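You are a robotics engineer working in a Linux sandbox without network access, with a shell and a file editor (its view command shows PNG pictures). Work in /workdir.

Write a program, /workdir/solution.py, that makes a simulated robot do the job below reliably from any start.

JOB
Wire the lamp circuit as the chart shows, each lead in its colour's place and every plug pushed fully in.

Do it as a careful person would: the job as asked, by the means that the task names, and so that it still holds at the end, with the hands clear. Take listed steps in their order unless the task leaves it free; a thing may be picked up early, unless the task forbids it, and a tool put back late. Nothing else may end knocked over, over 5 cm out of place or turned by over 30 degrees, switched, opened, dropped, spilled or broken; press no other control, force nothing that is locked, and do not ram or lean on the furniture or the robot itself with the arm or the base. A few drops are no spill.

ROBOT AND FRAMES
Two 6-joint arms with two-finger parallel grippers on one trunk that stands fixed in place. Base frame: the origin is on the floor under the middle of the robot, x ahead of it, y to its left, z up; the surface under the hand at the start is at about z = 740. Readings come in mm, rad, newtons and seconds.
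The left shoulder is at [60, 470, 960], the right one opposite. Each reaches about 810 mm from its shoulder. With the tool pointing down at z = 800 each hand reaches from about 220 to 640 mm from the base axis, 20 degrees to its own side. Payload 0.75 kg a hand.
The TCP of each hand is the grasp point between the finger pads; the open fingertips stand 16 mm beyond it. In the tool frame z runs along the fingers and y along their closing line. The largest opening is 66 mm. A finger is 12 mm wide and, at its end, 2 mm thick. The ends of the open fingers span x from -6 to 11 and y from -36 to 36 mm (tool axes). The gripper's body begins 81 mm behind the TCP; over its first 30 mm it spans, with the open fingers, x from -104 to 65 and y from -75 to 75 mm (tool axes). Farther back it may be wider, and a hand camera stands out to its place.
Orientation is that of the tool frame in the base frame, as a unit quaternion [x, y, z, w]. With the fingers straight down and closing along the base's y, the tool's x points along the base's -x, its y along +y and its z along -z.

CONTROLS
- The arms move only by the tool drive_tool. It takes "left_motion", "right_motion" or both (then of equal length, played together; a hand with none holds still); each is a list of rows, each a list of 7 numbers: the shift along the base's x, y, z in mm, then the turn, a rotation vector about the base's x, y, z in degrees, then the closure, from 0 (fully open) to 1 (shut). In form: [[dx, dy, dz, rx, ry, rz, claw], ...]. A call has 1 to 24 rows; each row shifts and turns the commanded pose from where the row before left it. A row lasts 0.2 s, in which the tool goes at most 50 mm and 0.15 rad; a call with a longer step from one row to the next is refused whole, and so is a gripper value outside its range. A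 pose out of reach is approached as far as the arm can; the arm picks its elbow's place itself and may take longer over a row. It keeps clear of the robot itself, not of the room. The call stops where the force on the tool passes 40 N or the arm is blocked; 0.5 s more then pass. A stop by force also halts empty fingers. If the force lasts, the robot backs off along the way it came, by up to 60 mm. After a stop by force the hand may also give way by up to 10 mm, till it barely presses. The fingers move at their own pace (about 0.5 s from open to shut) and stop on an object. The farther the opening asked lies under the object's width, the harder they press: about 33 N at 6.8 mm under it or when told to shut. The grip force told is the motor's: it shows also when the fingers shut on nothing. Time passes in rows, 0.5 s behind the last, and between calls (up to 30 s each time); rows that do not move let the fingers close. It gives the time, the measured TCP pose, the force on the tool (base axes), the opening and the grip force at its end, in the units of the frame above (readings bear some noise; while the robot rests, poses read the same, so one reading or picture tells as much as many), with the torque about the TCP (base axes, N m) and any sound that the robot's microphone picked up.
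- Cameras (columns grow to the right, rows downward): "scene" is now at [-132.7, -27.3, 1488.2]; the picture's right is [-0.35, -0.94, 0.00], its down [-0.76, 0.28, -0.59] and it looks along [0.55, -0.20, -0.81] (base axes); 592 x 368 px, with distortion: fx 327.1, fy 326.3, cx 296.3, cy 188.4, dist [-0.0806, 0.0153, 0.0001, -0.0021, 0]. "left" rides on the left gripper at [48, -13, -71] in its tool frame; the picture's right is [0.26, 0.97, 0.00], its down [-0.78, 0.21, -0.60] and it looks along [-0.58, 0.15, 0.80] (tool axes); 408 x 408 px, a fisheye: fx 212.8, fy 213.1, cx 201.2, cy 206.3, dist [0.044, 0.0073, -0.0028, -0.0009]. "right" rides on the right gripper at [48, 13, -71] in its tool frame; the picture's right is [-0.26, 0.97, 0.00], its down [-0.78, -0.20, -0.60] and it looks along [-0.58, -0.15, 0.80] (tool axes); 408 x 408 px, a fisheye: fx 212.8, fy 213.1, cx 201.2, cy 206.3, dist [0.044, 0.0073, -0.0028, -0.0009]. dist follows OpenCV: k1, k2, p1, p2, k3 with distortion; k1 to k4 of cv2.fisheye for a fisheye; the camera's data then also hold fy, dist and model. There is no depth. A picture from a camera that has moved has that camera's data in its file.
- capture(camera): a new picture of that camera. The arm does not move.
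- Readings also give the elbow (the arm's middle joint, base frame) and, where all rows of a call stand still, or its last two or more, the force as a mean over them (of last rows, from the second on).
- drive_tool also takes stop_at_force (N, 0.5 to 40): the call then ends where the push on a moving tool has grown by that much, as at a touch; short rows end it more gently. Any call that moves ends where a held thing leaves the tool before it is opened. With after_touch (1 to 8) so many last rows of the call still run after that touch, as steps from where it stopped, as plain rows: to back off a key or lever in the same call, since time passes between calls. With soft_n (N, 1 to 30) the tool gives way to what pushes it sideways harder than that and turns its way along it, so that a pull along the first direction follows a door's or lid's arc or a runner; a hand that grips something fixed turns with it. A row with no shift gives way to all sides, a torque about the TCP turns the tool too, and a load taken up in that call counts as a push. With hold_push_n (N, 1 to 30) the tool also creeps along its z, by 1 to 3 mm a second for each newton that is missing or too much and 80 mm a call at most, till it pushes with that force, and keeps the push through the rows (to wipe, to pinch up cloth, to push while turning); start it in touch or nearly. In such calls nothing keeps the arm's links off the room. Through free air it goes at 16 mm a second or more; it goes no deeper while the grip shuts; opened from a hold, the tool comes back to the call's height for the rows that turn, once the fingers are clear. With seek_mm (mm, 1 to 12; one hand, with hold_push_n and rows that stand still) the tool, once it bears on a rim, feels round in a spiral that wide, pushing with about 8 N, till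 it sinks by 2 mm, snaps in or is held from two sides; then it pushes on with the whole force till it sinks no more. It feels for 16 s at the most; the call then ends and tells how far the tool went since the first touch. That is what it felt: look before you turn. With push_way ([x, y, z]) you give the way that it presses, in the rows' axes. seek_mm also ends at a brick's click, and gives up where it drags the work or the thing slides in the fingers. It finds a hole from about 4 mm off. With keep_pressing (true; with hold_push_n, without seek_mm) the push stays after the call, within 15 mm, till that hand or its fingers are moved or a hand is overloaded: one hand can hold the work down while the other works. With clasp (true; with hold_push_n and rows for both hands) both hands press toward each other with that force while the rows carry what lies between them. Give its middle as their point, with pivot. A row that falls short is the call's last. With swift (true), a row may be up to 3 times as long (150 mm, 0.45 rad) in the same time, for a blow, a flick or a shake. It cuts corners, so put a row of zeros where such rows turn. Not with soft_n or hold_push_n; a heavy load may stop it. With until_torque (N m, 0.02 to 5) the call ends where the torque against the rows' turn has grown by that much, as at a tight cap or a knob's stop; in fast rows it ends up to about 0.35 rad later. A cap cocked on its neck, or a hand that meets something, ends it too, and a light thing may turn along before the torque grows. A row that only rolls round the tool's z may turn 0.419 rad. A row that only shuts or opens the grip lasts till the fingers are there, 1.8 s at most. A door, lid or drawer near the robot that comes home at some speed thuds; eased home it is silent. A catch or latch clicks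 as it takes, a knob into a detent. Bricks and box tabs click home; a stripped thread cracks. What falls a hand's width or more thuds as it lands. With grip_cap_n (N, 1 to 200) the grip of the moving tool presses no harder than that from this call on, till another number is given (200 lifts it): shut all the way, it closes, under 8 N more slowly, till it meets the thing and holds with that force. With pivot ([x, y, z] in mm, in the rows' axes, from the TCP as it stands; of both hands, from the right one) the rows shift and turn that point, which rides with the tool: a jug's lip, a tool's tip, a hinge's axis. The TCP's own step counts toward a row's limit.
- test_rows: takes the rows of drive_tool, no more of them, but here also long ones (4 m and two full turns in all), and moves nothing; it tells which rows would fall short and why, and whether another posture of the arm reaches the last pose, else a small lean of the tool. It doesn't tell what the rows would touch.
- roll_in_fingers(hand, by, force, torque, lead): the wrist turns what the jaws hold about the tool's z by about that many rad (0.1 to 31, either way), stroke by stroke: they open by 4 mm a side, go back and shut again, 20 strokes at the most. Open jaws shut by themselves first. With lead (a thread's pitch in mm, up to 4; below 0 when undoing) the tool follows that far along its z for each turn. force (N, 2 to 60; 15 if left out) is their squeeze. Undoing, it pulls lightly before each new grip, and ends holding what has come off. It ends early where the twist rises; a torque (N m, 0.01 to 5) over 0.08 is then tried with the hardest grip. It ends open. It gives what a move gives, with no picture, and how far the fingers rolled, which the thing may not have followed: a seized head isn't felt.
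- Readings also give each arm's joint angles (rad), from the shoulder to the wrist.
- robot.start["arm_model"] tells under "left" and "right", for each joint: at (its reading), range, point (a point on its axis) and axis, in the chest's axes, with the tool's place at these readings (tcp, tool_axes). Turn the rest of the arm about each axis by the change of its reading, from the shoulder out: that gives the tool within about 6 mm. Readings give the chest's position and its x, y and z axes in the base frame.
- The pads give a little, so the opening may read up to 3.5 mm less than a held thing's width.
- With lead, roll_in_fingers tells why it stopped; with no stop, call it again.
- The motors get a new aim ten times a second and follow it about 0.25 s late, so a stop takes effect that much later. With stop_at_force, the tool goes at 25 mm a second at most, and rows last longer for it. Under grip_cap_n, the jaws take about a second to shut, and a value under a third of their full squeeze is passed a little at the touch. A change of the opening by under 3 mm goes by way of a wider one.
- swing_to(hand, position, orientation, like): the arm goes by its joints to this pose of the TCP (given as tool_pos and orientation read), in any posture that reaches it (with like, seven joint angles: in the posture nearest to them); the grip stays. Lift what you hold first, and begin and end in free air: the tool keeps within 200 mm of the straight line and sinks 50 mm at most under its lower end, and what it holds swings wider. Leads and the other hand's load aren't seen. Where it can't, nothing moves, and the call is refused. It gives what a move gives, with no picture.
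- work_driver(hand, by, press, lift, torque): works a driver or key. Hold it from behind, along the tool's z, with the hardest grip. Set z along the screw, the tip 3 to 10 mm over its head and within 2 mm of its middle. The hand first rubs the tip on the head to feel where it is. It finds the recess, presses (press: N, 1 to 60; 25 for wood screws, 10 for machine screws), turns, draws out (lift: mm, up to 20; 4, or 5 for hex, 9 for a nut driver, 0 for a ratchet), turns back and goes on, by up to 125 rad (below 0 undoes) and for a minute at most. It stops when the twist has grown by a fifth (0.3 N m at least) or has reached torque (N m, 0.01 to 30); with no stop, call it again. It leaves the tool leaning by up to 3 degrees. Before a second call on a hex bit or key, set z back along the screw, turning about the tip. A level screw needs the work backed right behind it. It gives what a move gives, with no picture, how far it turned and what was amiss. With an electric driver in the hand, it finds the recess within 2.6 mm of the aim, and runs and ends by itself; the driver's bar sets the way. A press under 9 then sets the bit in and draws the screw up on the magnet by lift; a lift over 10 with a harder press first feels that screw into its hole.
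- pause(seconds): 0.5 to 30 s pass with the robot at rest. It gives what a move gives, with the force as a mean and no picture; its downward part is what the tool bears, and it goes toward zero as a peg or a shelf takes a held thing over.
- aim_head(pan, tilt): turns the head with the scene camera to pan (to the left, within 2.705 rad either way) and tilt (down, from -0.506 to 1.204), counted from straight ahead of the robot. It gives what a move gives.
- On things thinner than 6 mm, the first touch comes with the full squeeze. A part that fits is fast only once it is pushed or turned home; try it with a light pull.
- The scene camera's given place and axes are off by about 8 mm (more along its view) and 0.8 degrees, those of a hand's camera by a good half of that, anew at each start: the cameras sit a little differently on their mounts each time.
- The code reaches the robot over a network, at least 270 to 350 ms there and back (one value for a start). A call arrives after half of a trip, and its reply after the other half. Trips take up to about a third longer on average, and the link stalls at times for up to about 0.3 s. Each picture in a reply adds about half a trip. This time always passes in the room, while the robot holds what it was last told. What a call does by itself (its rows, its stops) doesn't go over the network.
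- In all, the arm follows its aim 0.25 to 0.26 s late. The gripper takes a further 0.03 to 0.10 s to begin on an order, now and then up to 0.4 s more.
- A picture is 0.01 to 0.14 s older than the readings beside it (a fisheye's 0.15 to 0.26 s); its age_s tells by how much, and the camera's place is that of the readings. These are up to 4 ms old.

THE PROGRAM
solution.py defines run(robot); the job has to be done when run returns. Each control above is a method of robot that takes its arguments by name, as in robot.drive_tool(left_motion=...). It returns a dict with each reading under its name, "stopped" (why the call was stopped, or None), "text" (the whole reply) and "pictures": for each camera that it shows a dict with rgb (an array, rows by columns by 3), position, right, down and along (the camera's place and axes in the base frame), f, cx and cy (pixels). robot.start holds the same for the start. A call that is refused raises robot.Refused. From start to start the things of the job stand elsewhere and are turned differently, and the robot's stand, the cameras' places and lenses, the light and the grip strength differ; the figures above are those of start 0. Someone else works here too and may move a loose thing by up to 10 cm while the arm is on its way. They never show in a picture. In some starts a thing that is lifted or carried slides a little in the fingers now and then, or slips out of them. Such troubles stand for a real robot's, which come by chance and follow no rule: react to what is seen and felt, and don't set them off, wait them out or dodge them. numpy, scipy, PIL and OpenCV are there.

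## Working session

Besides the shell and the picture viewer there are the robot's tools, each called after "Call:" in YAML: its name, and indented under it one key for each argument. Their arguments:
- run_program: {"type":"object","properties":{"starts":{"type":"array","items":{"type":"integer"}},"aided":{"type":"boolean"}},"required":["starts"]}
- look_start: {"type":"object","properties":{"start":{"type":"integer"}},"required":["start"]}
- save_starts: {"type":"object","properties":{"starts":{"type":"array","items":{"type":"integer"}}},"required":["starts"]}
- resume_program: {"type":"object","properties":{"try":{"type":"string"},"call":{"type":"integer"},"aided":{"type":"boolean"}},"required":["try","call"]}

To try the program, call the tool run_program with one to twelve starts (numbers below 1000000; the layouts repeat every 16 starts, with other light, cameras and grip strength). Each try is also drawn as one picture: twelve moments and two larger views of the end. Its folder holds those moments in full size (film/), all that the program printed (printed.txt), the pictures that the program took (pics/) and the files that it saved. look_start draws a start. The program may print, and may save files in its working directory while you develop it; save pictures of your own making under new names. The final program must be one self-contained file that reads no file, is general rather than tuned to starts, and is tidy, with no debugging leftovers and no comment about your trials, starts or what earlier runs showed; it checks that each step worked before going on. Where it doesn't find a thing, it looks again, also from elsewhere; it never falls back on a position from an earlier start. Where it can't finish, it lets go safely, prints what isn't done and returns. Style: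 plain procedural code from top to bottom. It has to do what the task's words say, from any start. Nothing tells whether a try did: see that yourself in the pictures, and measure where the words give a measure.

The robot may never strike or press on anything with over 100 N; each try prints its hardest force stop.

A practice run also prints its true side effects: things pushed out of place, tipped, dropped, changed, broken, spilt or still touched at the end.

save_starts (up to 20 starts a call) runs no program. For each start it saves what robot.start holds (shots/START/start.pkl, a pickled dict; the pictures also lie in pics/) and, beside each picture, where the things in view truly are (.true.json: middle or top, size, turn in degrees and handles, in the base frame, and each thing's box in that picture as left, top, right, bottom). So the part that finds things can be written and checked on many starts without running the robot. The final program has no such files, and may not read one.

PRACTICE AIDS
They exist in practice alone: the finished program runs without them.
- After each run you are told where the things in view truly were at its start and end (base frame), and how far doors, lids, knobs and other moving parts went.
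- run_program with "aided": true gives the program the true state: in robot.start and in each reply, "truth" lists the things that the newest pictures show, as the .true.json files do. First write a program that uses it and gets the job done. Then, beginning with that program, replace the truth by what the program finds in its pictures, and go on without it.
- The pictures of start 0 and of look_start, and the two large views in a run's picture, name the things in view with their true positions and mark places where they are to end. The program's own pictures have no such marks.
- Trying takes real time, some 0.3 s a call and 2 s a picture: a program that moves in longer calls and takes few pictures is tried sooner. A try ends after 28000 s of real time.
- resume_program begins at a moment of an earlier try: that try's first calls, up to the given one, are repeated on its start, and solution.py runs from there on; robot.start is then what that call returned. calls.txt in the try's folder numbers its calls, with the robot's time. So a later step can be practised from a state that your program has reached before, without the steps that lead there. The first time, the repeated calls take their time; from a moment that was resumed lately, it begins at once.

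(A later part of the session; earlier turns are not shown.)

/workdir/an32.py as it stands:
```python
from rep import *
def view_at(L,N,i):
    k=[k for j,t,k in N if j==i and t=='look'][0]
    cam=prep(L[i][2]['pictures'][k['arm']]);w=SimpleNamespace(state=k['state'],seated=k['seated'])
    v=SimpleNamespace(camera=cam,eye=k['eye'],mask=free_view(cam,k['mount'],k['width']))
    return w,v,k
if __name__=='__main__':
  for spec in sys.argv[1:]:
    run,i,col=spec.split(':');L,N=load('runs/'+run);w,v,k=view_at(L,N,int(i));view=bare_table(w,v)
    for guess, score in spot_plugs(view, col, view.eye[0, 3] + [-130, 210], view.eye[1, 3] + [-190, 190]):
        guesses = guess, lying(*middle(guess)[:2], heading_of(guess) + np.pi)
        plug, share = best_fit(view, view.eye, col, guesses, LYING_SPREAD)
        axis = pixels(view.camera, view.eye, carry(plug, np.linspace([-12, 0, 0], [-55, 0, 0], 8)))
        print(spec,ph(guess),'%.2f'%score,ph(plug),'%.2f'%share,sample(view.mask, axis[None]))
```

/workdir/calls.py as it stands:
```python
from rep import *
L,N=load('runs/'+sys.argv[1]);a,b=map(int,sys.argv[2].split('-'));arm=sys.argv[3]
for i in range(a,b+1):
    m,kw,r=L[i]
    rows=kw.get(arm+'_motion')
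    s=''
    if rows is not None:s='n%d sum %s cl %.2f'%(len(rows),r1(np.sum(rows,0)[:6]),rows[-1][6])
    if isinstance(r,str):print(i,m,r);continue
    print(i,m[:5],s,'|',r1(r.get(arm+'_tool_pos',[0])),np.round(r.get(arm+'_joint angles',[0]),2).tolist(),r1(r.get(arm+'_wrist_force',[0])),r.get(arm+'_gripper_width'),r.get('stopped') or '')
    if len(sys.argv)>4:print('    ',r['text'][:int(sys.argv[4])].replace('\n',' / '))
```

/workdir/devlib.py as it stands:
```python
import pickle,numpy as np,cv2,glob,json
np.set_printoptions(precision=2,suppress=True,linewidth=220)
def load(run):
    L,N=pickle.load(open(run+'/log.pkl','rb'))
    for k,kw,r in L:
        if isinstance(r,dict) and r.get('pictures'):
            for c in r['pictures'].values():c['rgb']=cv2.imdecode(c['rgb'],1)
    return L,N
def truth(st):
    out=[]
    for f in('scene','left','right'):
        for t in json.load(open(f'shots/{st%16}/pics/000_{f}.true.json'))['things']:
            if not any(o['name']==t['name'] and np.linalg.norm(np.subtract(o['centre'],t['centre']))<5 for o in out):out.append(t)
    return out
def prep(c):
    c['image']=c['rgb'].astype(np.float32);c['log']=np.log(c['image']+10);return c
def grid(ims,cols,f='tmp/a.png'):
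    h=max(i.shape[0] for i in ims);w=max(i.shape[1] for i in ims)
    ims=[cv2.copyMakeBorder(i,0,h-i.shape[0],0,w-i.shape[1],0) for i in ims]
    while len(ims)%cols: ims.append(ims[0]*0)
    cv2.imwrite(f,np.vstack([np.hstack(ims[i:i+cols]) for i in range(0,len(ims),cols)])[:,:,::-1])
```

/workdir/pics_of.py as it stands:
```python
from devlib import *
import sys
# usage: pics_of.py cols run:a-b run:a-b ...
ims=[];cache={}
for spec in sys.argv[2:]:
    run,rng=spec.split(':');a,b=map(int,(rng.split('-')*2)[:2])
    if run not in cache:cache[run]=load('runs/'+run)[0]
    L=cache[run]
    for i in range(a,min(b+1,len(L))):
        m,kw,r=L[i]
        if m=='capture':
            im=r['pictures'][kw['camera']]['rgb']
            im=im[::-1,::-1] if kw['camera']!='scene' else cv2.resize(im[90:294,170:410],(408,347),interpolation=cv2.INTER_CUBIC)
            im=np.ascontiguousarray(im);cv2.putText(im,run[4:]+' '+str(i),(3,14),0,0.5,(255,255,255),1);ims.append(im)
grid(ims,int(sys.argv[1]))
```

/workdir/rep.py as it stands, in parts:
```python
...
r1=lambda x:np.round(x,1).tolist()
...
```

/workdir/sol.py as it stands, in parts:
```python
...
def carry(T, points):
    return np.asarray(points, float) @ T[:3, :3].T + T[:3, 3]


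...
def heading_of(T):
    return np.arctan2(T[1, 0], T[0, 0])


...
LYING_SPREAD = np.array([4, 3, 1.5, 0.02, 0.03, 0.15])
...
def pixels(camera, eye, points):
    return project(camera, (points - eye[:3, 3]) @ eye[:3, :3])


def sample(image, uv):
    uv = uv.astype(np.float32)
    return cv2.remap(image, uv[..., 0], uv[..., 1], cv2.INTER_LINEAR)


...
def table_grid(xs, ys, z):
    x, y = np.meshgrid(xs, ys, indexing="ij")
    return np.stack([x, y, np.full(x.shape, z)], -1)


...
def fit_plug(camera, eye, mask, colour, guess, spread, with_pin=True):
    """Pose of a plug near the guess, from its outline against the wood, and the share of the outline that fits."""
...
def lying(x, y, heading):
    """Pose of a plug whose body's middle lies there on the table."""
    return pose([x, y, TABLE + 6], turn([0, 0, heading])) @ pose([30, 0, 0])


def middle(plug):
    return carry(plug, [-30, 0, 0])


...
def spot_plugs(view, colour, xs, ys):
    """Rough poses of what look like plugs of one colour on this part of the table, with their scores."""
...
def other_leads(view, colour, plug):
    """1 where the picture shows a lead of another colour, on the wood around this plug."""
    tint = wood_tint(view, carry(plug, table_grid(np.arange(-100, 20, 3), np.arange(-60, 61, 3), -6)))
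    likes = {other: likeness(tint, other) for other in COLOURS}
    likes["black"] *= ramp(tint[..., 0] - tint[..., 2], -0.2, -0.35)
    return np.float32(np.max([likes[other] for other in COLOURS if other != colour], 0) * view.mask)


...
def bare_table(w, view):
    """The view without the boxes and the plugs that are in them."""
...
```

```bash
cd /workdir && python3 rep.py 017_start96 5 | grep -v -e look -e '^ run' -e down | cut -c1-150 | head -70; python3 pics_of.py 3 017_start102:290-295 017_start100:440-449 017_start100:528-530
```

```text
== 5 222 black (1, 1) False [380.5, -67.7, 746.0, 0.0]
 aim right ((25, np.float64(35.0)), None)
 hover [377.9, -68.6, 744.6, -2.3] [0.0, 0.0, 0.0, 0.0]
 way right (25, np.float64(35.0)) None
 fit 0.99 [379.0, -68.7, 744.3, -2.3] [0.0, 0.0, 0.0, 0.0]
 shut 11.1 [-27.6, 0.0, 26.2]
 held 0.70 [-1.4, -0.1, 0.5] [-0.1, -0.6, 0.0]
  stage 233 {'askew': 0.89, 'step': 5.99, 'seen': True}
 held 0.71 [-0.1, -0.0, -0.2] [-0.0, 0.2, -0.0]
 held 0.71 [0.7, 0.1, 0.4] [0.1, -1.6, 0.3]
 held 0.70 [0.6, 0.2, 0.6] [-0.1, -1.7, 0.4]
 held 0.66 [-0.0, -0.1, 0.9] [-0.2, -1.1, -0.1]
 push d5.6 f1.5 [4.0, 0.1, -0.0] [-1.5, 0.0, 1.1] 
 push d9.4 f0.9 [7.8, -0.4, -0.3] [-0.8, 2.6, 1.0] 
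 push d12.6 f5.9 [10.9, -0.5, -0.2] [-5.9, -0.8, 1.3] 
 push d15.9 f6.7 [14.3, -0.9, -0.5] [-6.5, 4.5, 0.3] 
 push d18.5 f13.1 [16.9, -1.1, -0.6] [-13.3, -4.1, 2.2] 
 push d18.8 f16.4 [17.2, -1.2, -0.6] [-16.4, 1.2, 3.1] 
  poke 252 {'at': [0.02, 0.29], 'went_in': np.True_}
 seat 0.19 bare 0.0 [416.6, 33.8, 782.2, -2.6] [0.7, 1.5, -0.9, 2.9, 0.6, 0.4]
 regrip [2.0, -0.1, -2.6, -0.7, 0.0, 0.3]
 push d16.4 f6.1 [0.3, -0.0, 0.1] [-6.2, -2.2, 2.0] 
 push d16.8 f13.1 [0.6, -0.1, -0.0] [-13.3, -4.7, -0.4] 
 push d17.0 f18.4 [0.9, -0.3, -0.2] [-18.7, -6.9, 0.6] 
 seat 0.22 bare 0.0 [416.1, 33.8, 783.0, -2.4] [-0.6, -0.9, -0.9, -0.4, 0.6, 0.1]
 regrip [2.6, -0.5, 1.1, -1.2, 0.3, -0.2]
 push d14.5 f5.6 [0.2, -0.2, -0.0] [-5.8, -3.6, -0.1] 
 push d15.0 f11.7 [0.7, -0.2, 0.1] [-11.9, -3.6, 1.0] 
 push d15.3 f20.1 [1.0, -1.0, -0.3] [-20.6, -11.1, -0.6] 
 seat 0.17 bare 0.0 [416.7, 35.0, 782.3, 0.8] [-2.6, -1.6, -0.8, -0.9, 0.8, -3.0]
 regrip [3.2, -0.3, 0.5, -1.3, 0.3, -0.0]
 push d12.6 f8.7 [0.0, -0.3, 0.0] [-9.1, -9.2, -0.6] 
 push d12.7 f16.0 [0.1, -0.7, -0.2] [-16.4, -7.2, -1.9] 
 push d12.9 f16.3 [0.3, -0.8, -0.3] [-16.4, -1.4, -2.1] 
  result 277 {'result': 'short'}
 survey 280 [-2.2, -1.7, -2.5, -0.4, 2.2, 1.0, 4.6, 0.4]
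```

View /workdir/tmp/a.png

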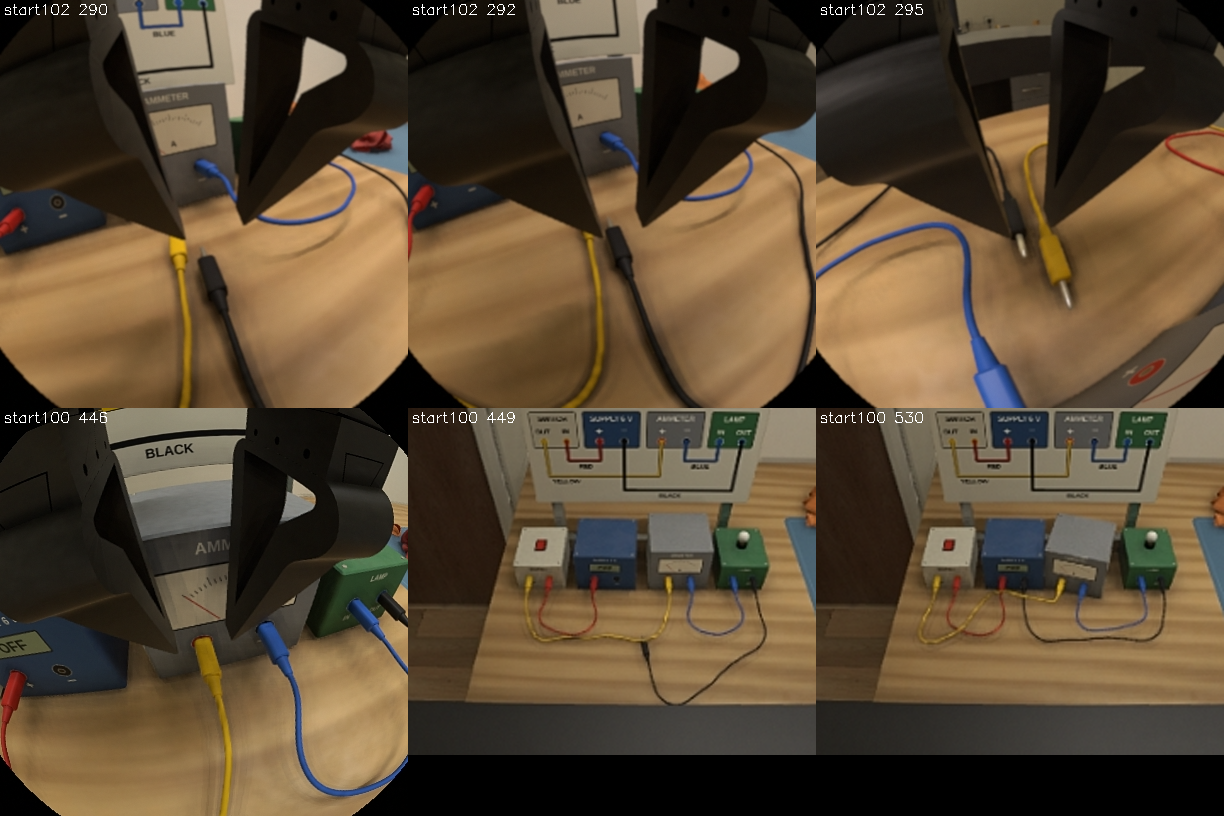

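```bash
cd /workdir && for a in "017_start105 4 5" "017_start97 2 3" "017_start107 1 2"; do echo "#### $a"; python3 rep.py $a | grep -e == -e push -e seat -e regrip -e poke -e result -e way | cut -c1-120; done; python3 pics_of.py 4 017_start96:252-257 017_start96:282-286 017_start96:410-412 017_start105:186-204 017_start97:176-192
```

```text
#### 017_start105 4 5
== 4 159 yellow (0, 0) False [316.0, 408.9, 746.0, 0.0]
 way left (10, np.float64(42.0)) None
 push d5.9 f0.7 [5.2, 0.1, -0.2] [-0.7, -0.9, -0.5] 
 push d8.8 f3.3 [8.2, 0.6, -1.6] [-3.3, -0.8, 1.3] 
 push d9.2 f10.7 [8.8, 0.8, -3.2] [-10.7, -0.8, 1.8] 
 push d10.1 f18.1 [9.7, 0.9, -4.2] [-18.1, -0.2, 0.9] 
 push d10.5 f19.9 [10.2, 1.0, -4.7] [-19.9, -1.7, 0.2] 
 push d10.7 f21.8 [10.4, 1.0, -5.2] [-21.8, -1.1, 0.3] 
  poke 189 {'at': [0.31, -1.51], 'went_in': np.True_}
 seat 0.31 bare 0.0 [422.8, 371.3, 782.3, 2.7] [-4.4, 5.1, -6.1, -5.8, 1.8, -4.1]
 regrip [2.6, -1.1, 0.8, -0.4, -0.5, -0.0]
  result 198 {'result': 'short'}
== 5 201 yellow (0, 0) False [-30.0, 0.0, 0.0, 0.0]
 seat 0.33 bare 0.0 [421.7, 370.9, 782.7, 3.5] [-5.7, 1.8, -2.1, -4.5, 0.2, -3.9]
 regrip [2.4, -0.0, -0.5, 0.0, 0.2, 0.1]
  result 208 {'result': 'back?'}
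#### 017_start97 2 3
== 2 97 blue (2, 1) False [373.0, -5.6, 746.0, 10.0]
 way right (20, np.float64(36.0)) None
 push d2.1 f2.8 [0.4, 2.2, -0.8] [-2.8, -2.3, 1.6] 
 push d2.1 f4.5 [0.6, 3.1, -0.9] [-4.5, 1.7, 2.6] 
 push d2.2 f1.8 [0.7, 3.3, -1.0] [-1.8, 5.4, 3.8] 
 push d2.2 f3.9 [0.7, 3.3, -1.1] [-3.9, 1.5, 4.8] 
 push d2.2 f6.7 [0.7, 3.4, -1.2] [-6.7, -0.1, 3.3] 
 push d2.3 f3.4 [0.8, 3.6, -1.4] [-3.4, 8.0, 4.4] 
 push d2.2 f1.7 [0.7, 3.4, -1.6] [-1.7, 6.2, 5.0] 
 push d2.1 f5.4 [0.6, 3.5, -1.9] [-5.4, 0.1, 3.5] 
 push d2.1 f3.8 [0.6, 3.9, -1.9] [-3.8, 4.5, 4.2] 
 push d2.1 f8.2 [0.6, 4.6, -2.2] [-8.2, -3.4, 3.1] 
  poke 131 {'at': [0.24, -0.01], 'went_in': False}
 push d0.3 f2.9 [0.0, 1.7, -0.9] [-2.9, 0.2, 0.5] 
 push d1.0 f7.0 [0.7, 2.8, -2.3] [-7.0, -1.0, 0.8] 
 push d1.2 f8.6 [0.9, 3.7, -2.5] [-8.6, 2.1, 1.4] 
  poke 154 {'at': [0.43, -0.31], 'went_in': False}
 push d7.0 f0.5 [4.7, 0.7, 0.8] [-0.5, 0.0, 0.0] 
 push d8.2 f9.1 [5.8, 1.8, 0.5] [-9.1, -5.5, 2.4] 
 push d13.4 f12.5 [11.0, 1.0, 0.2] [-12.5, -1.4, -0.6] 
 push d14.3 f19.7 [11.9, 1.8, -0.7] [-19.7, -5.2, 1.4] 
 push d15.4 f18.5 [13.0, 3.0, -1.1] [-18.5, 0.9, -1.8] 
  poke 179 {'at': [-1.18, 0.95], 'went_in': np.True_}
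 seat 0.00 bare 0.0 [468.5, -14.0, 782.0, 0.5] [3.7, 2.9, -14.2, 1.0, -17.0, 0.4]
 regrip [-0.1, -0.2, -1.7, 0.2, 0.3, -0.1]
  result 186 {'result': 'short'}
== 3 189 blue (2, 1) False [-30.0, 0.0, 0.0, 0.0]
 seat 0.15 bare 0.0 [459.5, -15.3, 782.8, 2.6] [7.2, 3.1, -10.5, -2.1, 0.6, -3.4]
 regrip [3.1, -0.4, -3.2, 0.2, -0.0, -0.1]
  result 197 {'result': 'back?'}
#### 017_start107 1 2
== 1 76 red (1, 0) False [379.0, 154.3, 746.0, 20.0]
 way left (20, np.float64(36.0)) None
 push d5.6 f0.2 [4.0, 0.1, -0.9] [-0.1, -1.0, -1.3] 
 push d7.7 f3.3 [6.2, 0.2, -0.6] [-3.4, 1.0, 0.4] 
 push d12.1 f4.3 [10.5, 0.4, -0.6] [-4.2, -1.3, -4.1] 
 push d14.1 f11.1 [12.6, 0.3, -0.7] [-11.1, 0.5, 4.4] 
 push d20.0 f16.0 [18.2, 3.9, -0.6] [-16.1, 1.9, -0.7] 
 push d27.9 f19.6 [25.8, 7.7, 0.2] [-19.7, 1.9, 0.6] 
 push d28.9 f23.2 [27.1, 6.5, 0.7] [-23.2, 0.0, -0.1] 
  poke 111 {'at': [-0.2, -0.57], 'went_in': np.True_}
 seat 0.72 bare 0.0 [427.9, 188.8, 781.1, 1.6] [0.4, -0.7, -1.6, -2.0, -0.5, 0.2]
 regrip [0.3, 0.1, -0.6, -2.0, -0.5, 0.3]
 push d17.2 f14.6 [0.8, 0.2, 0.9] [-14.9, 7.6, 5.2] 
 push d17.3 f27.2 [1.0, -0.1, 0.8] [-27.3, 3.3, 1.1] 
 seat 0.80 bare 0.0 [427.1, 188.9, 779.5, 1.8] [0.1, -1.1, 1.3, 0.5, 0.3, -0.8]
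 regrip [-0.3, -1.3, 2.3, 0.4, 0.4, -1.0]
 push d15.5 f16.0 [0.1, 0.1, 0.1] [-16.2, 5.6, 2.8] 
 push d15.6 f25.7 [0.3, -0.1, 0.1] [-25.7, 0.8, -1.8] 
 seat 0.82 bare 0.0 [426.5, 188.8, 779.7, 1.7] [0.5, -0.9, -0.2, -0.5, -0.4, -0.9]
 regrip [0.5, -1.0, 0.8, -0.5, -0.4, -0.9]
 push d15.7 f11.8 [0.1, 0.1, -0.1] [-11.9, 3.7, 1.9] 
 push d15.7 f23.1 [0.2, 0.1, -0.1] [-23.2, 3.6, -1.9] 
  result 136 {'result': 'short'}
== 2 139 red (1, 0) False [-30.0, 0.0, 0.0, 0.0]
 seat 0.58 bare 0.0 [423.7, 188.4, 783.4, 0.9] [-0.4, -2.1, -0.7, 14.1, 0.2, 0.5]
 regrip [1.3, -1.7, 0.4, 13.7, 0.0, 0.6]
 push d13.2 f8.1 [0.1, 0.0, -0.0] [-8.2, 4.2, 2.1] 
 push d14.3 f14.1 [1.2, 0.0, -0.4] [-14.2, 4.3, -0.6] 
 push d18.8 f16.4 [5.7, 0.5, 0.4] [-16.4, 0.4, -3.4] 
  result 152 {'result': 'back'}
```

View /workdir/tmp/a.png

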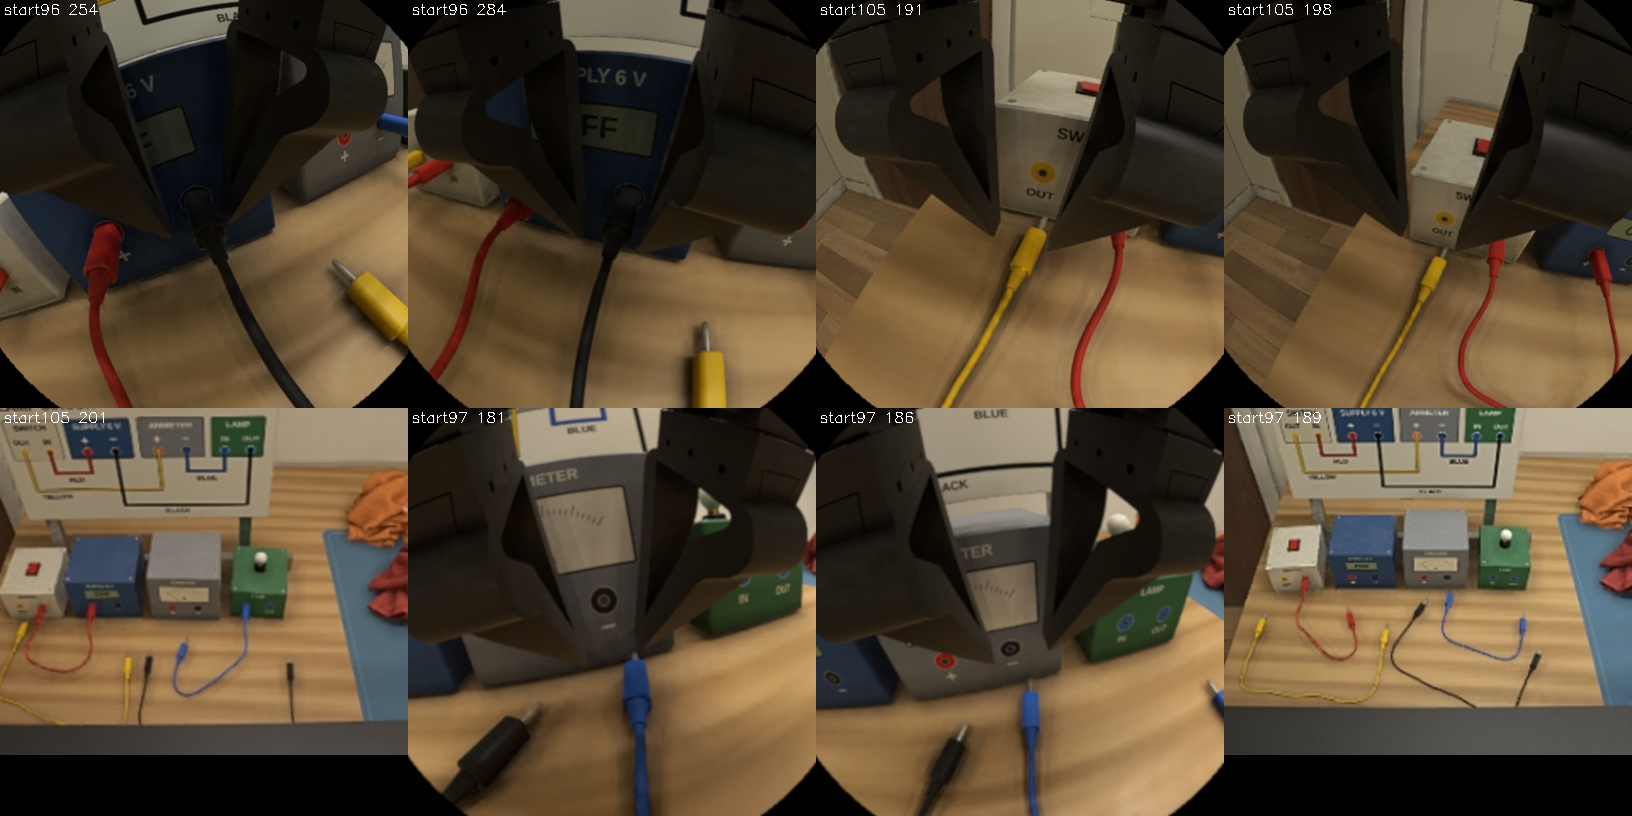

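```bash
cd /workdir && cat > an38.py <<'E'
from rep import *
import glob,collections
first=[];contact=[]
for run in sorted(glob.glob('runs/01[5-7]_*')):
    L,N=load(run);pu=[]
    for n,(i,t,k) in enumerate(N):
        if t=='plan':col,s=k['colour'],k['socket']
        if t in('stage','seat'):pu=[]
        if t=='push':pu.append((k['depth'],k['felt'],k['side'],'snap' in L[i][2]['text']))
        if t=='poke' and pu:
            snap=any(p[3] for p in pu)
            if k['went_in'] and not snap:
                nxt=[j for j,tt,kk in N[n:] if tt=='regrip'][:1]
                wd=[L[j][2][[a for a in('left','right') if a+'_motion' in L[j][1]][0]+'_gripper_width'] for j in range(nxt[0]+1,nxt[0]+2)] if nxt else None
                print(run[5:],i,col[:3],s,'w',wd,' '.join('%.0f/%.0f'%p[:2] for p in pu[:8]),'side',r1(pu[-1][2][1:]))
            elif snap:first.append((pu[-1][0],pu[-1][1],max([p[0] for p in pu if p[1]<7]+[0])))
            else:contact.append(pu[-1][0])
f=np.array(first);print(len(f),[np.percentile(f[:,j],[0,5,25,50,75,95,100]).round(1) for j in range(3)]);print(np.percentile(contact,[0,5,25,50,75,95,100]).round(1))
E
python3 an38.py
```

```text
015_start0 441 yel (2, 0) w [10.9] 6/1 9/1 12/5 16/10 17/17 18/22 side [-0.8, -1.8]
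015_start15 165 red (1, 0) w [2.0] 5/0 8/2 10/5 13/8 14/13 15/14 15/18 17/16 side [1.9, -4.7]
015_start15 218 blu (2, 1) w [11.0] 4/2 5/5 5/7 11/1 14/3 16/4 16/5 17/6 side [-15.8, 0.9]
015_start15 521 yel (2, 0) w [10.9] 5/0 6/2 7/2 7/1 9/1 9/2 10/2 11/3 side [0.4, -1.5]
015_start15 615 bla (1, 1) w [10.9] 4/2 4/2 4/5 10/0 11/4 13/0 13/4 13/3 side [0.4, 1.1]
015_start4 578 bla (1, 1) w [10.9] 4/3 4/7 10/5 12/10 13/15 16/14 17/19 18/19 side [-2.4, 0.5]
015_start6 264 yel (0, 0) w [11.2] 6/0 9/1 13/2 16/4 17/8 23/8 25/12 29/14 side [15.5, -1.8]
016_start15 444 yel (0, 0) w [11.1] 4/1 6/3 10/3 14/4 15/13 16/20 17/23 side [-1.7, -2.8]
016_start5 195 blu (3, 0) w [10.9] 6/1 8/2 9/5 13/6 15/8 17/9 25/6 29/8 side [-3.0, -1.7]
016_start8 240 yel (0, 0) w [11.0] 7/1 8/2 9/6 17/4 20/8 24/9 25/17 25/18 side [13.4, -2.3]
016_start8 390 yel (2, 0) w [10.8] 6/0 10/0 13/4 16/7 19/7 20/14 21/19 21/15 side [0.9, -1.9]
017_start100 221 yel (0, 0) w [11.3] 6/0 8/4 12/5 16/5 18/11 18/16 18/20 18/24 side [1.5, -3.3]
017_start100 516 bla (1, 1) w [10.7] 4/2 8/2 12/4 13/11 14/16 16/15 side [0.9, -1.3]
017_start102 216 yel (0, 0) w [10.8] 5/2 9/1 13/4 16/6 18/7 20/14 27/13 27/22 side [13.2, -4.2]
017_start104 312 yel (2, 0) w [10.9] 5/0 8/3 10/7 22/2 22/12 24/18 25/17 side [6.0, -0.9]
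017_start105 189 yel (0, 0) w [0.0] 6/1 9/3 9/11 10/18 11/20 11/22 side [1.0, -5.2]
017_start107 111 red (1, 0) w [10.7] 6/0 8/3 12/4 14/11 20/16 28/20 29/23 side [6.5, 0.7]
017_start110 233 yel (0, 0) w [10.7] 5/1 8/1 11/5 15/8 16/14 18/16 18/21 side [1.8, -2.3]
017_start110 330 yel (2, 0) w [10.8] 5/1 6/4 10/4 15/5 17/11 22/9 23/14 23/21 side [5.5, -4.5]
017_start96 252 bla (1, 1) w [11.3] 6/1 9/1 13/6 16/7 19/13 19/16 side [-1.2, -0.6]
017_start96 501 yel (2, 0) w [11.0] 6/1 10/2 12/8 15/13 18/17 18/25 side [0.1, -1.5]
017_start97 179 blu (2, 1) w [0.0] 7/0 8/9 13/13 14/20 15/18 side [3.0, -1.1]
017_start99 187 blu (3, 0) w [10.9] 4/3 6/3 9/5 13/7 14/13 15/17 16/19 16/21 side [1.4, 0.2]
230 [array([17. , 18.3, 19.5, 20.9, 22.6, 29.1, 34.5]), array([ 0. ,  7.4, 10.1, 13. , 20.4, 24.6, 29.4]), array([ 7. ,  9.8, 12.6, 13.7, 14.7, 18.7, 29.5])]
[0.4 1.4 2.6 3.5 4.2 5.6 6.4]
```

```bash
cd /workdir && cat > an39.py <<'E'
from rep import *
import glob,collections
S=[]
for run in sorted(glob.glob('runs/01[5-7]_*')):
    L,N=load(run);pu=[]
    for n,(i,t,k) in enumerate(N):
        if t in('stage','seat'):pu=[]
        if t=='push':pu.append((k['depth'],k['felt'],k['side'],'snap' in L[i][2]['text']))
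        if t=='poke' and pu and k['went_in']:S.append((run[5:],i,pu))
for D in(8,9,10,11,12):
    m=np.array([max([p[1] for p in pu if 7<p[0]<D]+[0]) for _,_,pu in S]);print(D,len(m),[(f,int((m>f).sum())) for f in(7.5,8.5,9,10,11,12)])
for r,i,pu in S:
    if max([p[1] for p in pu if 7<p[0]<11]+[0])>7.5:print(r,i,' '.join('%.1f/%.1f'%p[:2] for p in pu[:8]),pu[-1][3])
E
python3 an39.py; python3 rep.py 017_start97 2 | sed -n '/poke 154/,$p' | cut -c1-140
```

```text
8 253 [(7.5, 0), (8.5, 0), (9, 0), (10, 0), (11, 0), (12, 0)]
9 253 [(7.5, 1), (8.5, 1), (9, 1), (10, 0), (11, 0), (12, 0)]
10 253 [(7.5, 2), (8.5, 2), (9, 2), (10, 1), (11, 0), (12, 0)]
11 253 [(7.5, 2), (8.5, 2), (9, 2), (10, 1), (11, 1), (12, 1)]
12 253 [(7.5, 3), (8.5, 3), (9, 2), (10, 1), (11, 1), (12, 1)]
017_start105 189 5.9/0.7 8.8/3.3 9.2/10.7 10.1/18.1 10.5/19.9 10.7/21.8 False
017_start97 179 7.0/0.5 8.2/9.1 13.4/12.5 14.3/19.7 15.4/18.5 False
  poke 154 {'at': [0.43, -0.31], 'went_in': False}
  look 157 [(1, 0), (1, 1)] [487.8, -14.3] 
 held 0.62 [0.3, -0.0, -0.4] [-0.1, 1.4, -0.5]
  stage 157 {'askew': 1.02, 'step': 2.0, 'seen': False}
  look 159 [(1, 0), (1, 1)] [487.7, -14.5] 
 held 0.50 [-0.2, 0.2, 0.1] [0.0, 0.2, 0.5]
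  stage 159 {'askew': 0.68, 'step': 2.0, 'seen': False}
  look 161 [(1, 0), (1, 1)] [487.7, -14.5] 
 held 0.51 [-0.0, -0.1, -0.0] [-0.0, -0.1, -0.2]
  stage 161 {'askew': 0.32, 'step': 2.0, 'seen': False}
 run 50 [0.2, -0.8, 0.4] [-4.5, -6.8, 1.4] 
 run 35 [-0.2, -0.0, 0.4] [-4.5, -6.3, 1.9] 
  look 164 [(1, 1)] [487.7, -14.5] 
 held 0.47 [1.2, 0.1, -0.3] [0.1, 1.7, 0.2]
 run 24 [0.2, 0.5, -0.1] [-3.7, -6.4, 2.2] 
  look 166 [(1, 1), (3, 1)] [487.7, -14.5] 
 held 0.54 [3.5, -0.7, 4.2] [0.5, -13.0, -1.0]
 run 14 [0.4, -0.6, -0.0] [-4.3, -6.8, 1.6] 
  look 168 [(1, 1)] [487.7, -14.5] 
 held 0.43 [0.5, 0.4, 2.1] [0.2, -3.9, 0.7]
 run 8 [-0.3, -0.1, 1.1] [-4.0, -5.8, 2.1] 
  look 170 [(1, 1)] [487.7, -14.5] 
 held 0.51 [0.6, -0.5, 0.1] [0.0, -2.1, -0.3]
 run 3 [0.0, 0.0, 0.3] [-4.2, -8.7, 3.0] 
 run -2 [0.4, -0.3, -0.1] [-4.5, -6.6, 2.4] [0.7, -17.5, -0.5]
  look 173 [] [487.7, -14.5] 
 push d7.0 f0.5 [4.7, 0.7, 0.8] [-0.5, 0.0, 0.0] 
 push d8.2 f9.1 [5.8, 1.8, 0.5] [-9.1, -5.5, 2.4] 
 push d13.4 f12.5 [11.0, 1.0, 0.2] [-12.5, -1.4, -0.6] 
 push d14.3 f19.7 [11.9, 1.8, -0.7] [-19.7, -5.2, 1.4] 
 push d15.4 f18.5 [13.0, 3.0, -1.1] [-18.5, 0.9, -1.8] 
  poke 179 {'at': [-1.18, 0.95], 'went_in': np.True_}
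  look 181 [(3, 1)] [487.8, -14.5] 
 seat 0.00 bare 0.0 [468.5, -14.0, 782.0, 0.5] [3.7, 2.9, -14.2, 1.0, -17.0, 0.4]
 regrip [-0.1, -0.2, -1.7, 0.2, 0.3, -0.1]
  look 186 [(2, 0), (1, 1), (3, 0), (3, 1)] [492.5, -13.7] 
  result 186 {'result': 'short'}
 survey 189 [6.5, -1.4, -1.4, -0.7, 0.7, 0.7, -0.7, 2.6]
```

```bash
cd /workdir && cat > an40.py <<'E'
from an32 import *
import glob
out=[]
for run in sorted(glob.glob('runs/01[67]_*')):
    L,N=load(run)
    for n,(i,t,k) in enumerate(N):
        if t=='plan':col=k['colour']
        if t=='hover' and k['plug'] is not None and not(run.endswith('102') and i>296):
            w,v,kk=view_at(L,N,i);view=bare_table(w,v);p=k['plug']
            sp=[s for s in spot_plugs(view,col,view.eye[0,3]+[-130,210],view.eye[1,3]+[-190,190]) if np.linalg.norm(middle(s[0])-middle(p))<20]
            if not sp:continue
            g,score=sp[0]
            f=[fit_plug(view.camera,view.eye,view.mask,col,x,LYING_SPREAD) for x in (g,lying(*middle(g)[:2],heading_of(g)+np.pi))]
            f.sort(key=lambda f:-f[0][0,0])
            others=cv2.morphologyEx(other_leads(view,col,p),cv2.MORPH_OPEN,np.ones((3,3),np.uint8))
            z=np.vstack([table_grid(np.arange(-26,9),np.arange(-6,7),zz) for zz in(-3,4)])
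            front=sample(others,pixels(view.camera,view.eye,carry(p,z))).mean()
            out.append((f[0][1]-f[1][1],run[5:],i,col,round(f[0][1],2),round(f[1][1],2),round(g[0,0],1),round(front,3)))
out.sort()
print(len(out));[print(o) for o in out[:12]]
print(np.percentile([o[0] for o in out],[5,25,50,75]))
out.sort(key=lambda o:-o[-1]);[print(o) for o in out[:14]]
E
python3 an40.py | sed 's/np.float..//g'; python3 rep.py 017_start100 8 | head -14;  python3 pics_of.py 4 017_start100:450-470
```

```text
260
((-0.12218468468468469), '017_start102', 292, 'black', (0.56), (0.68), (1.0), (0.0))
((-0.10622807017543862), '016_start5', 249, 'black', (0.47), (0.57), (1.0), (0.0))
((0.06816886816886825), '016_start15', 635, 'black', (0.72), (0.65), (1.0), (0.0))
((0.08265504384813316), '016_start15', 478, 'black', (0.74), (0.66), (0.9), (0.0))
((0.09133858267716544), '016_start13', 215, 'black', (0.8), (0.71), (1.0), (0.0))
((0.1009689922480621), '017_start105', 213, 'black', (0.89), (0.79), (1.0), (0.0))
((0.10314864035984461), '016_start15', 480, 'black', (0.67), (0.57), (0.9), (0.0))
((0.12484848484848488), '017_start100', 572, 'blue', (0.64), (0.52), (1.0), (0.0))
((0.12769628990509052), '017_start97', 277, 'black', (0.95), (0.82), (0.9), (0.0))
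((0.13112745098039225), '017_start100', 451, 'black', (0.9), (0.76), (1.0), (0.081))
((0.13453949817586175), '017_start107', 312, 'black', (0.93), (0.79), (0.9), (0.0))
((0.13856682769726247), '016_start3', 355, 'black', (0.99), (0.85), (0.9), (0.0))
[0.16 0.29 0.36 0.41]
((0.13112745098039225), '017_start100', 451, 'black', (0.9), (0.76), (1.0), (0.081))
((0.38138575415604903), '016_start9', 263, 'blue', (0.92), (0.54), (0.8), (0.022))
((0.20967741935483875), '017_start111', 274, 'black', (1.0), (0.79), (0.9), (0.001))
((0.23481280904167645), '016_start2', 112, 'blue', (0.78), (0.55), (0.9), (0.001))
((-0.12218468468468469), '017_start102', 292, 'black', (0.56), (0.68), (1.0), (0.0))
((-0.10622807017543862), '016_start5', 249, 'black', (0.47), (0.57), (1.0), (0.0))
((0.06816886816886825), '016_start15', 635, 'black', (0.72), (0.65), (1.0), (0.0))
((0.08265504384813316), '016_start15', 478, 'black', (0.74), (0.66), (0.9), (0.0))
((0.09133858267716544), '016_start13', 215, 'black', (0.8), (0.71), (1.0), (0.0))
((0.1009689922480621), '017_start105', 213, 'black', (0.89), (0.79), (1.0), (0.0))
((0.10314864035984461), '016_start15', 480, 'black', (0.67), (0.57), (0.9), (0.0))
((0.12484848484848488), '017_start100', 572, 'blue', (0.64), (0.52), (1.0), (0.0))
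((0.12769628990509052), '017_start97', 277, 'black', (0.95), (0.82), (0.9), (0.0))
((0.13453949817586175), '017_start107', 312, 'black', (0.93), (0.79), (0.9), (0.0))
== 8 449 black (1, 1) False [326.5, -26.7, 746.0, 10.0]
 aim left ((20, np.float64(36.0)), None)
  look 451 [(1, 1)] [481.5, 30.9] 
 hover [332.2, -28.0, 744.7, 9.5] [0.0, 0.06199999898672104, 0.0, 0.0]
 way left (20, np.float64(36.0)) None
 down [-2.1, -0.7, 0.0] [0.7, -0.6, 0.7] [-4.0, 9.5, 3.1]
 down [-1.7, -0.4, -1.0] [0.8, -0.4, 0.7] [-4.7, 10.6, 2.2]
  look 454 [(1, 1)] [481.3, 31.1] 
 fit 0.86 [332.7, -26.9, 743.5, 10.2] [0.0, 0.0860000029206276, 0.0, 0.0]
 down [-0.2, -1.9, 1.8] [0.5, -0.5, -0.1] [-3.4, 5.7, 1.3]
 down [-0.3, -2.5, 1.7] [0.4, -0.6, -0.4] [-2.1, 2.1, 2.9]
 down [-0.1, -2.6, 1.3] [0.0, 0.0, 0.0] [-3.0, 3.5, 5.7]
  look 458 [(1, 1)] [481.4, 31.0] 
 shut 11.0 [-29.4, 0.0, 23.7]
```

View /workdir/tmp/a.png

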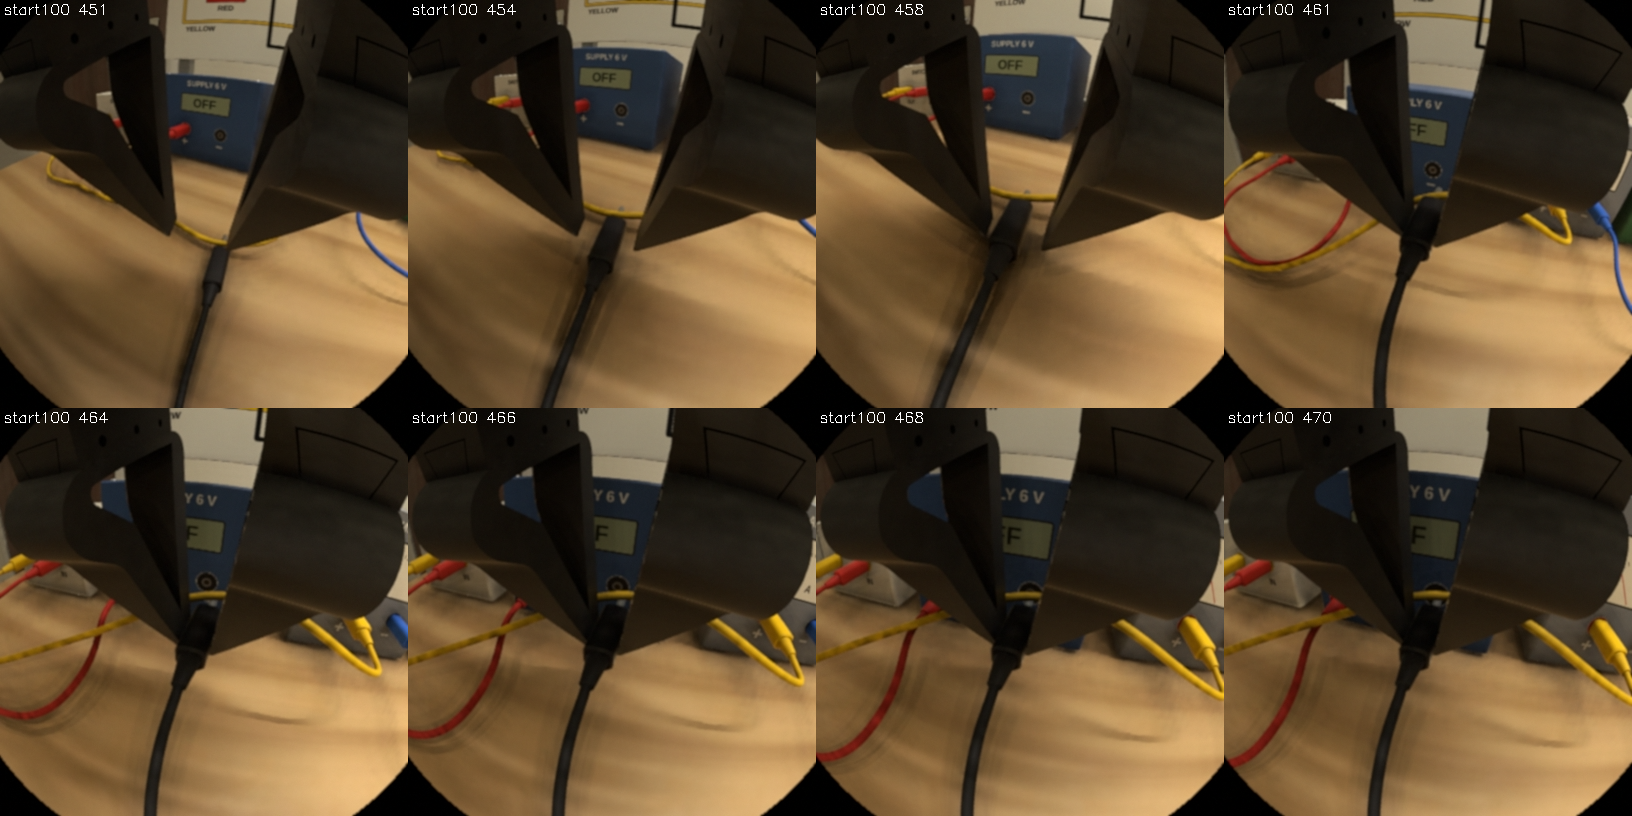

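```bash
cd /workdir && python3 calls.py 017_start96 249-254 right | cut -c1-150; python3 - <<'E'
from rep import *
L,N=load('runs/017_start96')
print([(i,k['went_in']) for i,t,k in N if t=='poke'])
E
cp solution.py tmp/solution_017.py; cat > solution.py <<'E'
import numpy as np
def run(robot):
    def show(r):
        p=robot.capture(camera='scene');T=p['truth'];T=T['things'] if isinstance(T,dict) else T
        x=np.array(r['right_tool_pos'])
        near=min((t for t in T if 'plug' in t['name']),key=lambda t:np.linalg.norm(x-t['centre']))
        box=min((t for t in T if 'plug' not in t['name'] and 'lead' not in t['name']),key=lambda t:np.linalg.norm(x-t['centre']))
        print(r['right_tool_pos'],r['right_wrist_force'],near['centre'][0],box['centre'][0],r.get('heard'),r['stopped'])
    show(robot.start)
    for d in [-8]*6+[10,10,10,10,10,8,8,8,8,8]:
        show(robot.drive_tool(right_motion=[[d,0,0,0,0,0,1]]))
E
```

```text
249 drive n5 sum [21.2, -12.0, 2.7, -0.0, -0.7, -1.6] cl 1.00 | [409.8, 35.4, 795.0] [1.05, 0.89, 0.0, 1.12, -0.39, 0.8, 1.37] [-11.7, -4.4, 1.7] 11.1
250 drive n2 sum [6.4, -2.7, 0.4, -0.0, -0.1, -0.3] cl 1.00 | [412.4, 35.2, 794.9] [1.05, 0.9, 0.0, 1.11, -0.38, 0.8, 1.37] [-18.5, -13.0, 3.6] 11.1 
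251 drive n5 sum [20.2, -13.4, 2.7, -0.1, -0.7, -1.6] cl 1.00 | [412.8, 35.1, 794.9] [1.05, 0.9, 0.0, 1.1, -0.38, 0.81, 1.36] [-21.6, -7.7, 4.5] 11.1 
252 drive n6 sum [-56.9, 36.2, -8.1, -0.1, 2.3, 4.8] cl 1.00 | [412.5, 36.1, 795.3] [1.05, 0.9, 0.0, 1.1, -0.37, 0.81, 1.36] [-3.3, -2.1, 6.3] 11.1 
253 drive n3 sum [0.0, 0.0, 0.0, 0.0, 0.0, 0.0] cl 0.62 | [412.9, 37.7, 795.6] [1.05, 0.9, 0.0, 1.1, -0.38, 0.8, 1.36] [-0.4, -0.6, 1.4] 25.2 
254 captu  | [0] [0] [0] None 
[(70, np.True_), (105, np.True_), (143, np.True_), (181, np.True_), (216, np.True_), (252, np.True_), (449, False), (475, False), (501, np.True_), (548, np.True_)]
```

Call:
resume_program:
  try: "runs/017_start96"
  call: 252
  aided: true

```text
start 96: the program ran to its end; ended at 417 s after 33 calls; force stops 1, the hardest at 40 N; side effects: black test lead a is still touched; picture: runs/018_start96/film.png
truly, at the start (base frame, mm): red test lead middle [275.0, 137.0, 743.0]; red banana plug middle [364.0, 204.0, 746.0], turned -99.0 degrees; red banana plug middle [338.0, 46.0, 746.0], turned -99.0 degrees; yellow test lead middle [247.0, 108.0, 742.0]; yellow banana plug middle [356.0, 237.0, 746.0], turned -89.0 degrees; yellow banana plug middle [360.0, -17.0, 746.0], turned -89.0 degrees; blue test lead middle [277.0, -165.0, 743.0]; blue banana plug middle [374.0, -111.0, 746.0], turned -107.0 degrees; blue banana plug middle [326.0, -264.0, 746.0], turned -107.0 degrees; black test lead middle [266.0, -192.0, 742.0]; black banana plug middle [381.0, -68.0, 746.0], turned -92.0 degrees; black banana plug middle [373.0, -322.0, 746.0], turned -92.0 degrees; ammeter middle [500.0, -100.0, 802.0], turned -90.0 degrees; lamp box middle [500.0, -242.0, 800.0], turned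 -90.0 degrees; battery supply middle [493.0, 55.0, 795.0], turned -92.0 degrees; switch box middle [500.0, 197.0, 780.0], turned -90.0 degrees
truly, at the end (base frame, mm): red test lead middle [295.0, 109.0, 743.0]; red banana plug middle [395.0, 165.0, 746.0], turned -103.0 degrees; red banana plug middle [349.0, 34.0, 746.0], turned -87.0 degrees; yellow test lead middle [272.0, 101.0, 742.0]; yellow banana plug middle [411.0, 211.0, 746.0], turned -95.0 degrees; yellow banana plug middle [360.0, -17.0, 746.0], turned -88.0 degrees; blue test lead middle [340.0, -185.0, 758.0]; blue banana plug middle [428.0, -124.0, 782.0], turned -90.0 degrees; blue banana plug middle [403.0, -210.0, 746.0], turned -49.0 degrees; black test lead middle [304.0, -96.0, 749.0]; black banana plug middle [408.0, 64.0, 771.0], turned -89.0 degrees; black banana plug middle [366.0, -308.0, 746.0], turned -138.0 degrees; battery supply middle [497.0, 55.0, 795.0], turned -93.0 degrees; switch box middle [501.0, 197.0, 780.0], turned -90.0 degrees; ammeter middle [500.0, -100.0, 802.0], turned -90.0 degrees; lamp box middle [500.0, -242.0, 800.0], turned -90.0 degrees
[411.6, 35.4, 796.5] [-3.0, -3.2, 4.5] 421.0 494.0 None None
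[411.3, 35.3, 796.3] [4.9, 6.6, 2.6] 421.0 494.0 None None
[410.9, 34.7, 796.5] [12.1, 15.8, -2.3] 420.0 494.0 None None
[406.9, 32.8, 796.8] [14.8, 16.7, -4.7] 416.0 493.0 None None
[382.9, 34.7, 790.9] [3.7, 6.6, -2.1] 392.0 493.0 pop None
[375.1, 32.3, 785.5] [4.7, 10.0, -3.2] 384.0 493.0 None None
[367.5, 32.1, 785.7] [3.7, 9.6, -3.6] 377.0 493.0 None None
[370.3, 33.9, 789.6] [-3.2, -4.4, -1.4] 381.0 493.0 None None
[382.3, 34.8, 797.4] [-4.8, -8.6, 2.1] 392.0 493.0 None None
[392.0, 34.7, 796.9] [-4.5, -9.7, 1.3] 402.0 493.0 None None
[393.6, 38.5, 796.1] [-7.0, -10.2, 1.6] 403.0 493.0 None None
[394.3, 43.2, 794.1] [-12.2, -10.8, 2.2] 403.0 493.0 None None
[395.0, 47.6, 792.3] [-15.8, -13.7, 2.7] 403.0 493.0 None None
[395.2, 51.0, 791.1] [-16.9, -14.0, 3.6] 403.0 493.0 None None
[395.8, 55.5, 789.3] [-20.5, -15.0, 4.6] 404.0 493.0 None None
[397.1, 59.5, 787.7] [-19.6, -15.9, 3.4] 405.0 494.0 None None
[400.7, 64.2, 786.9] [-20.7, -13.5, 2.5] 408.0 497.0 None None
```

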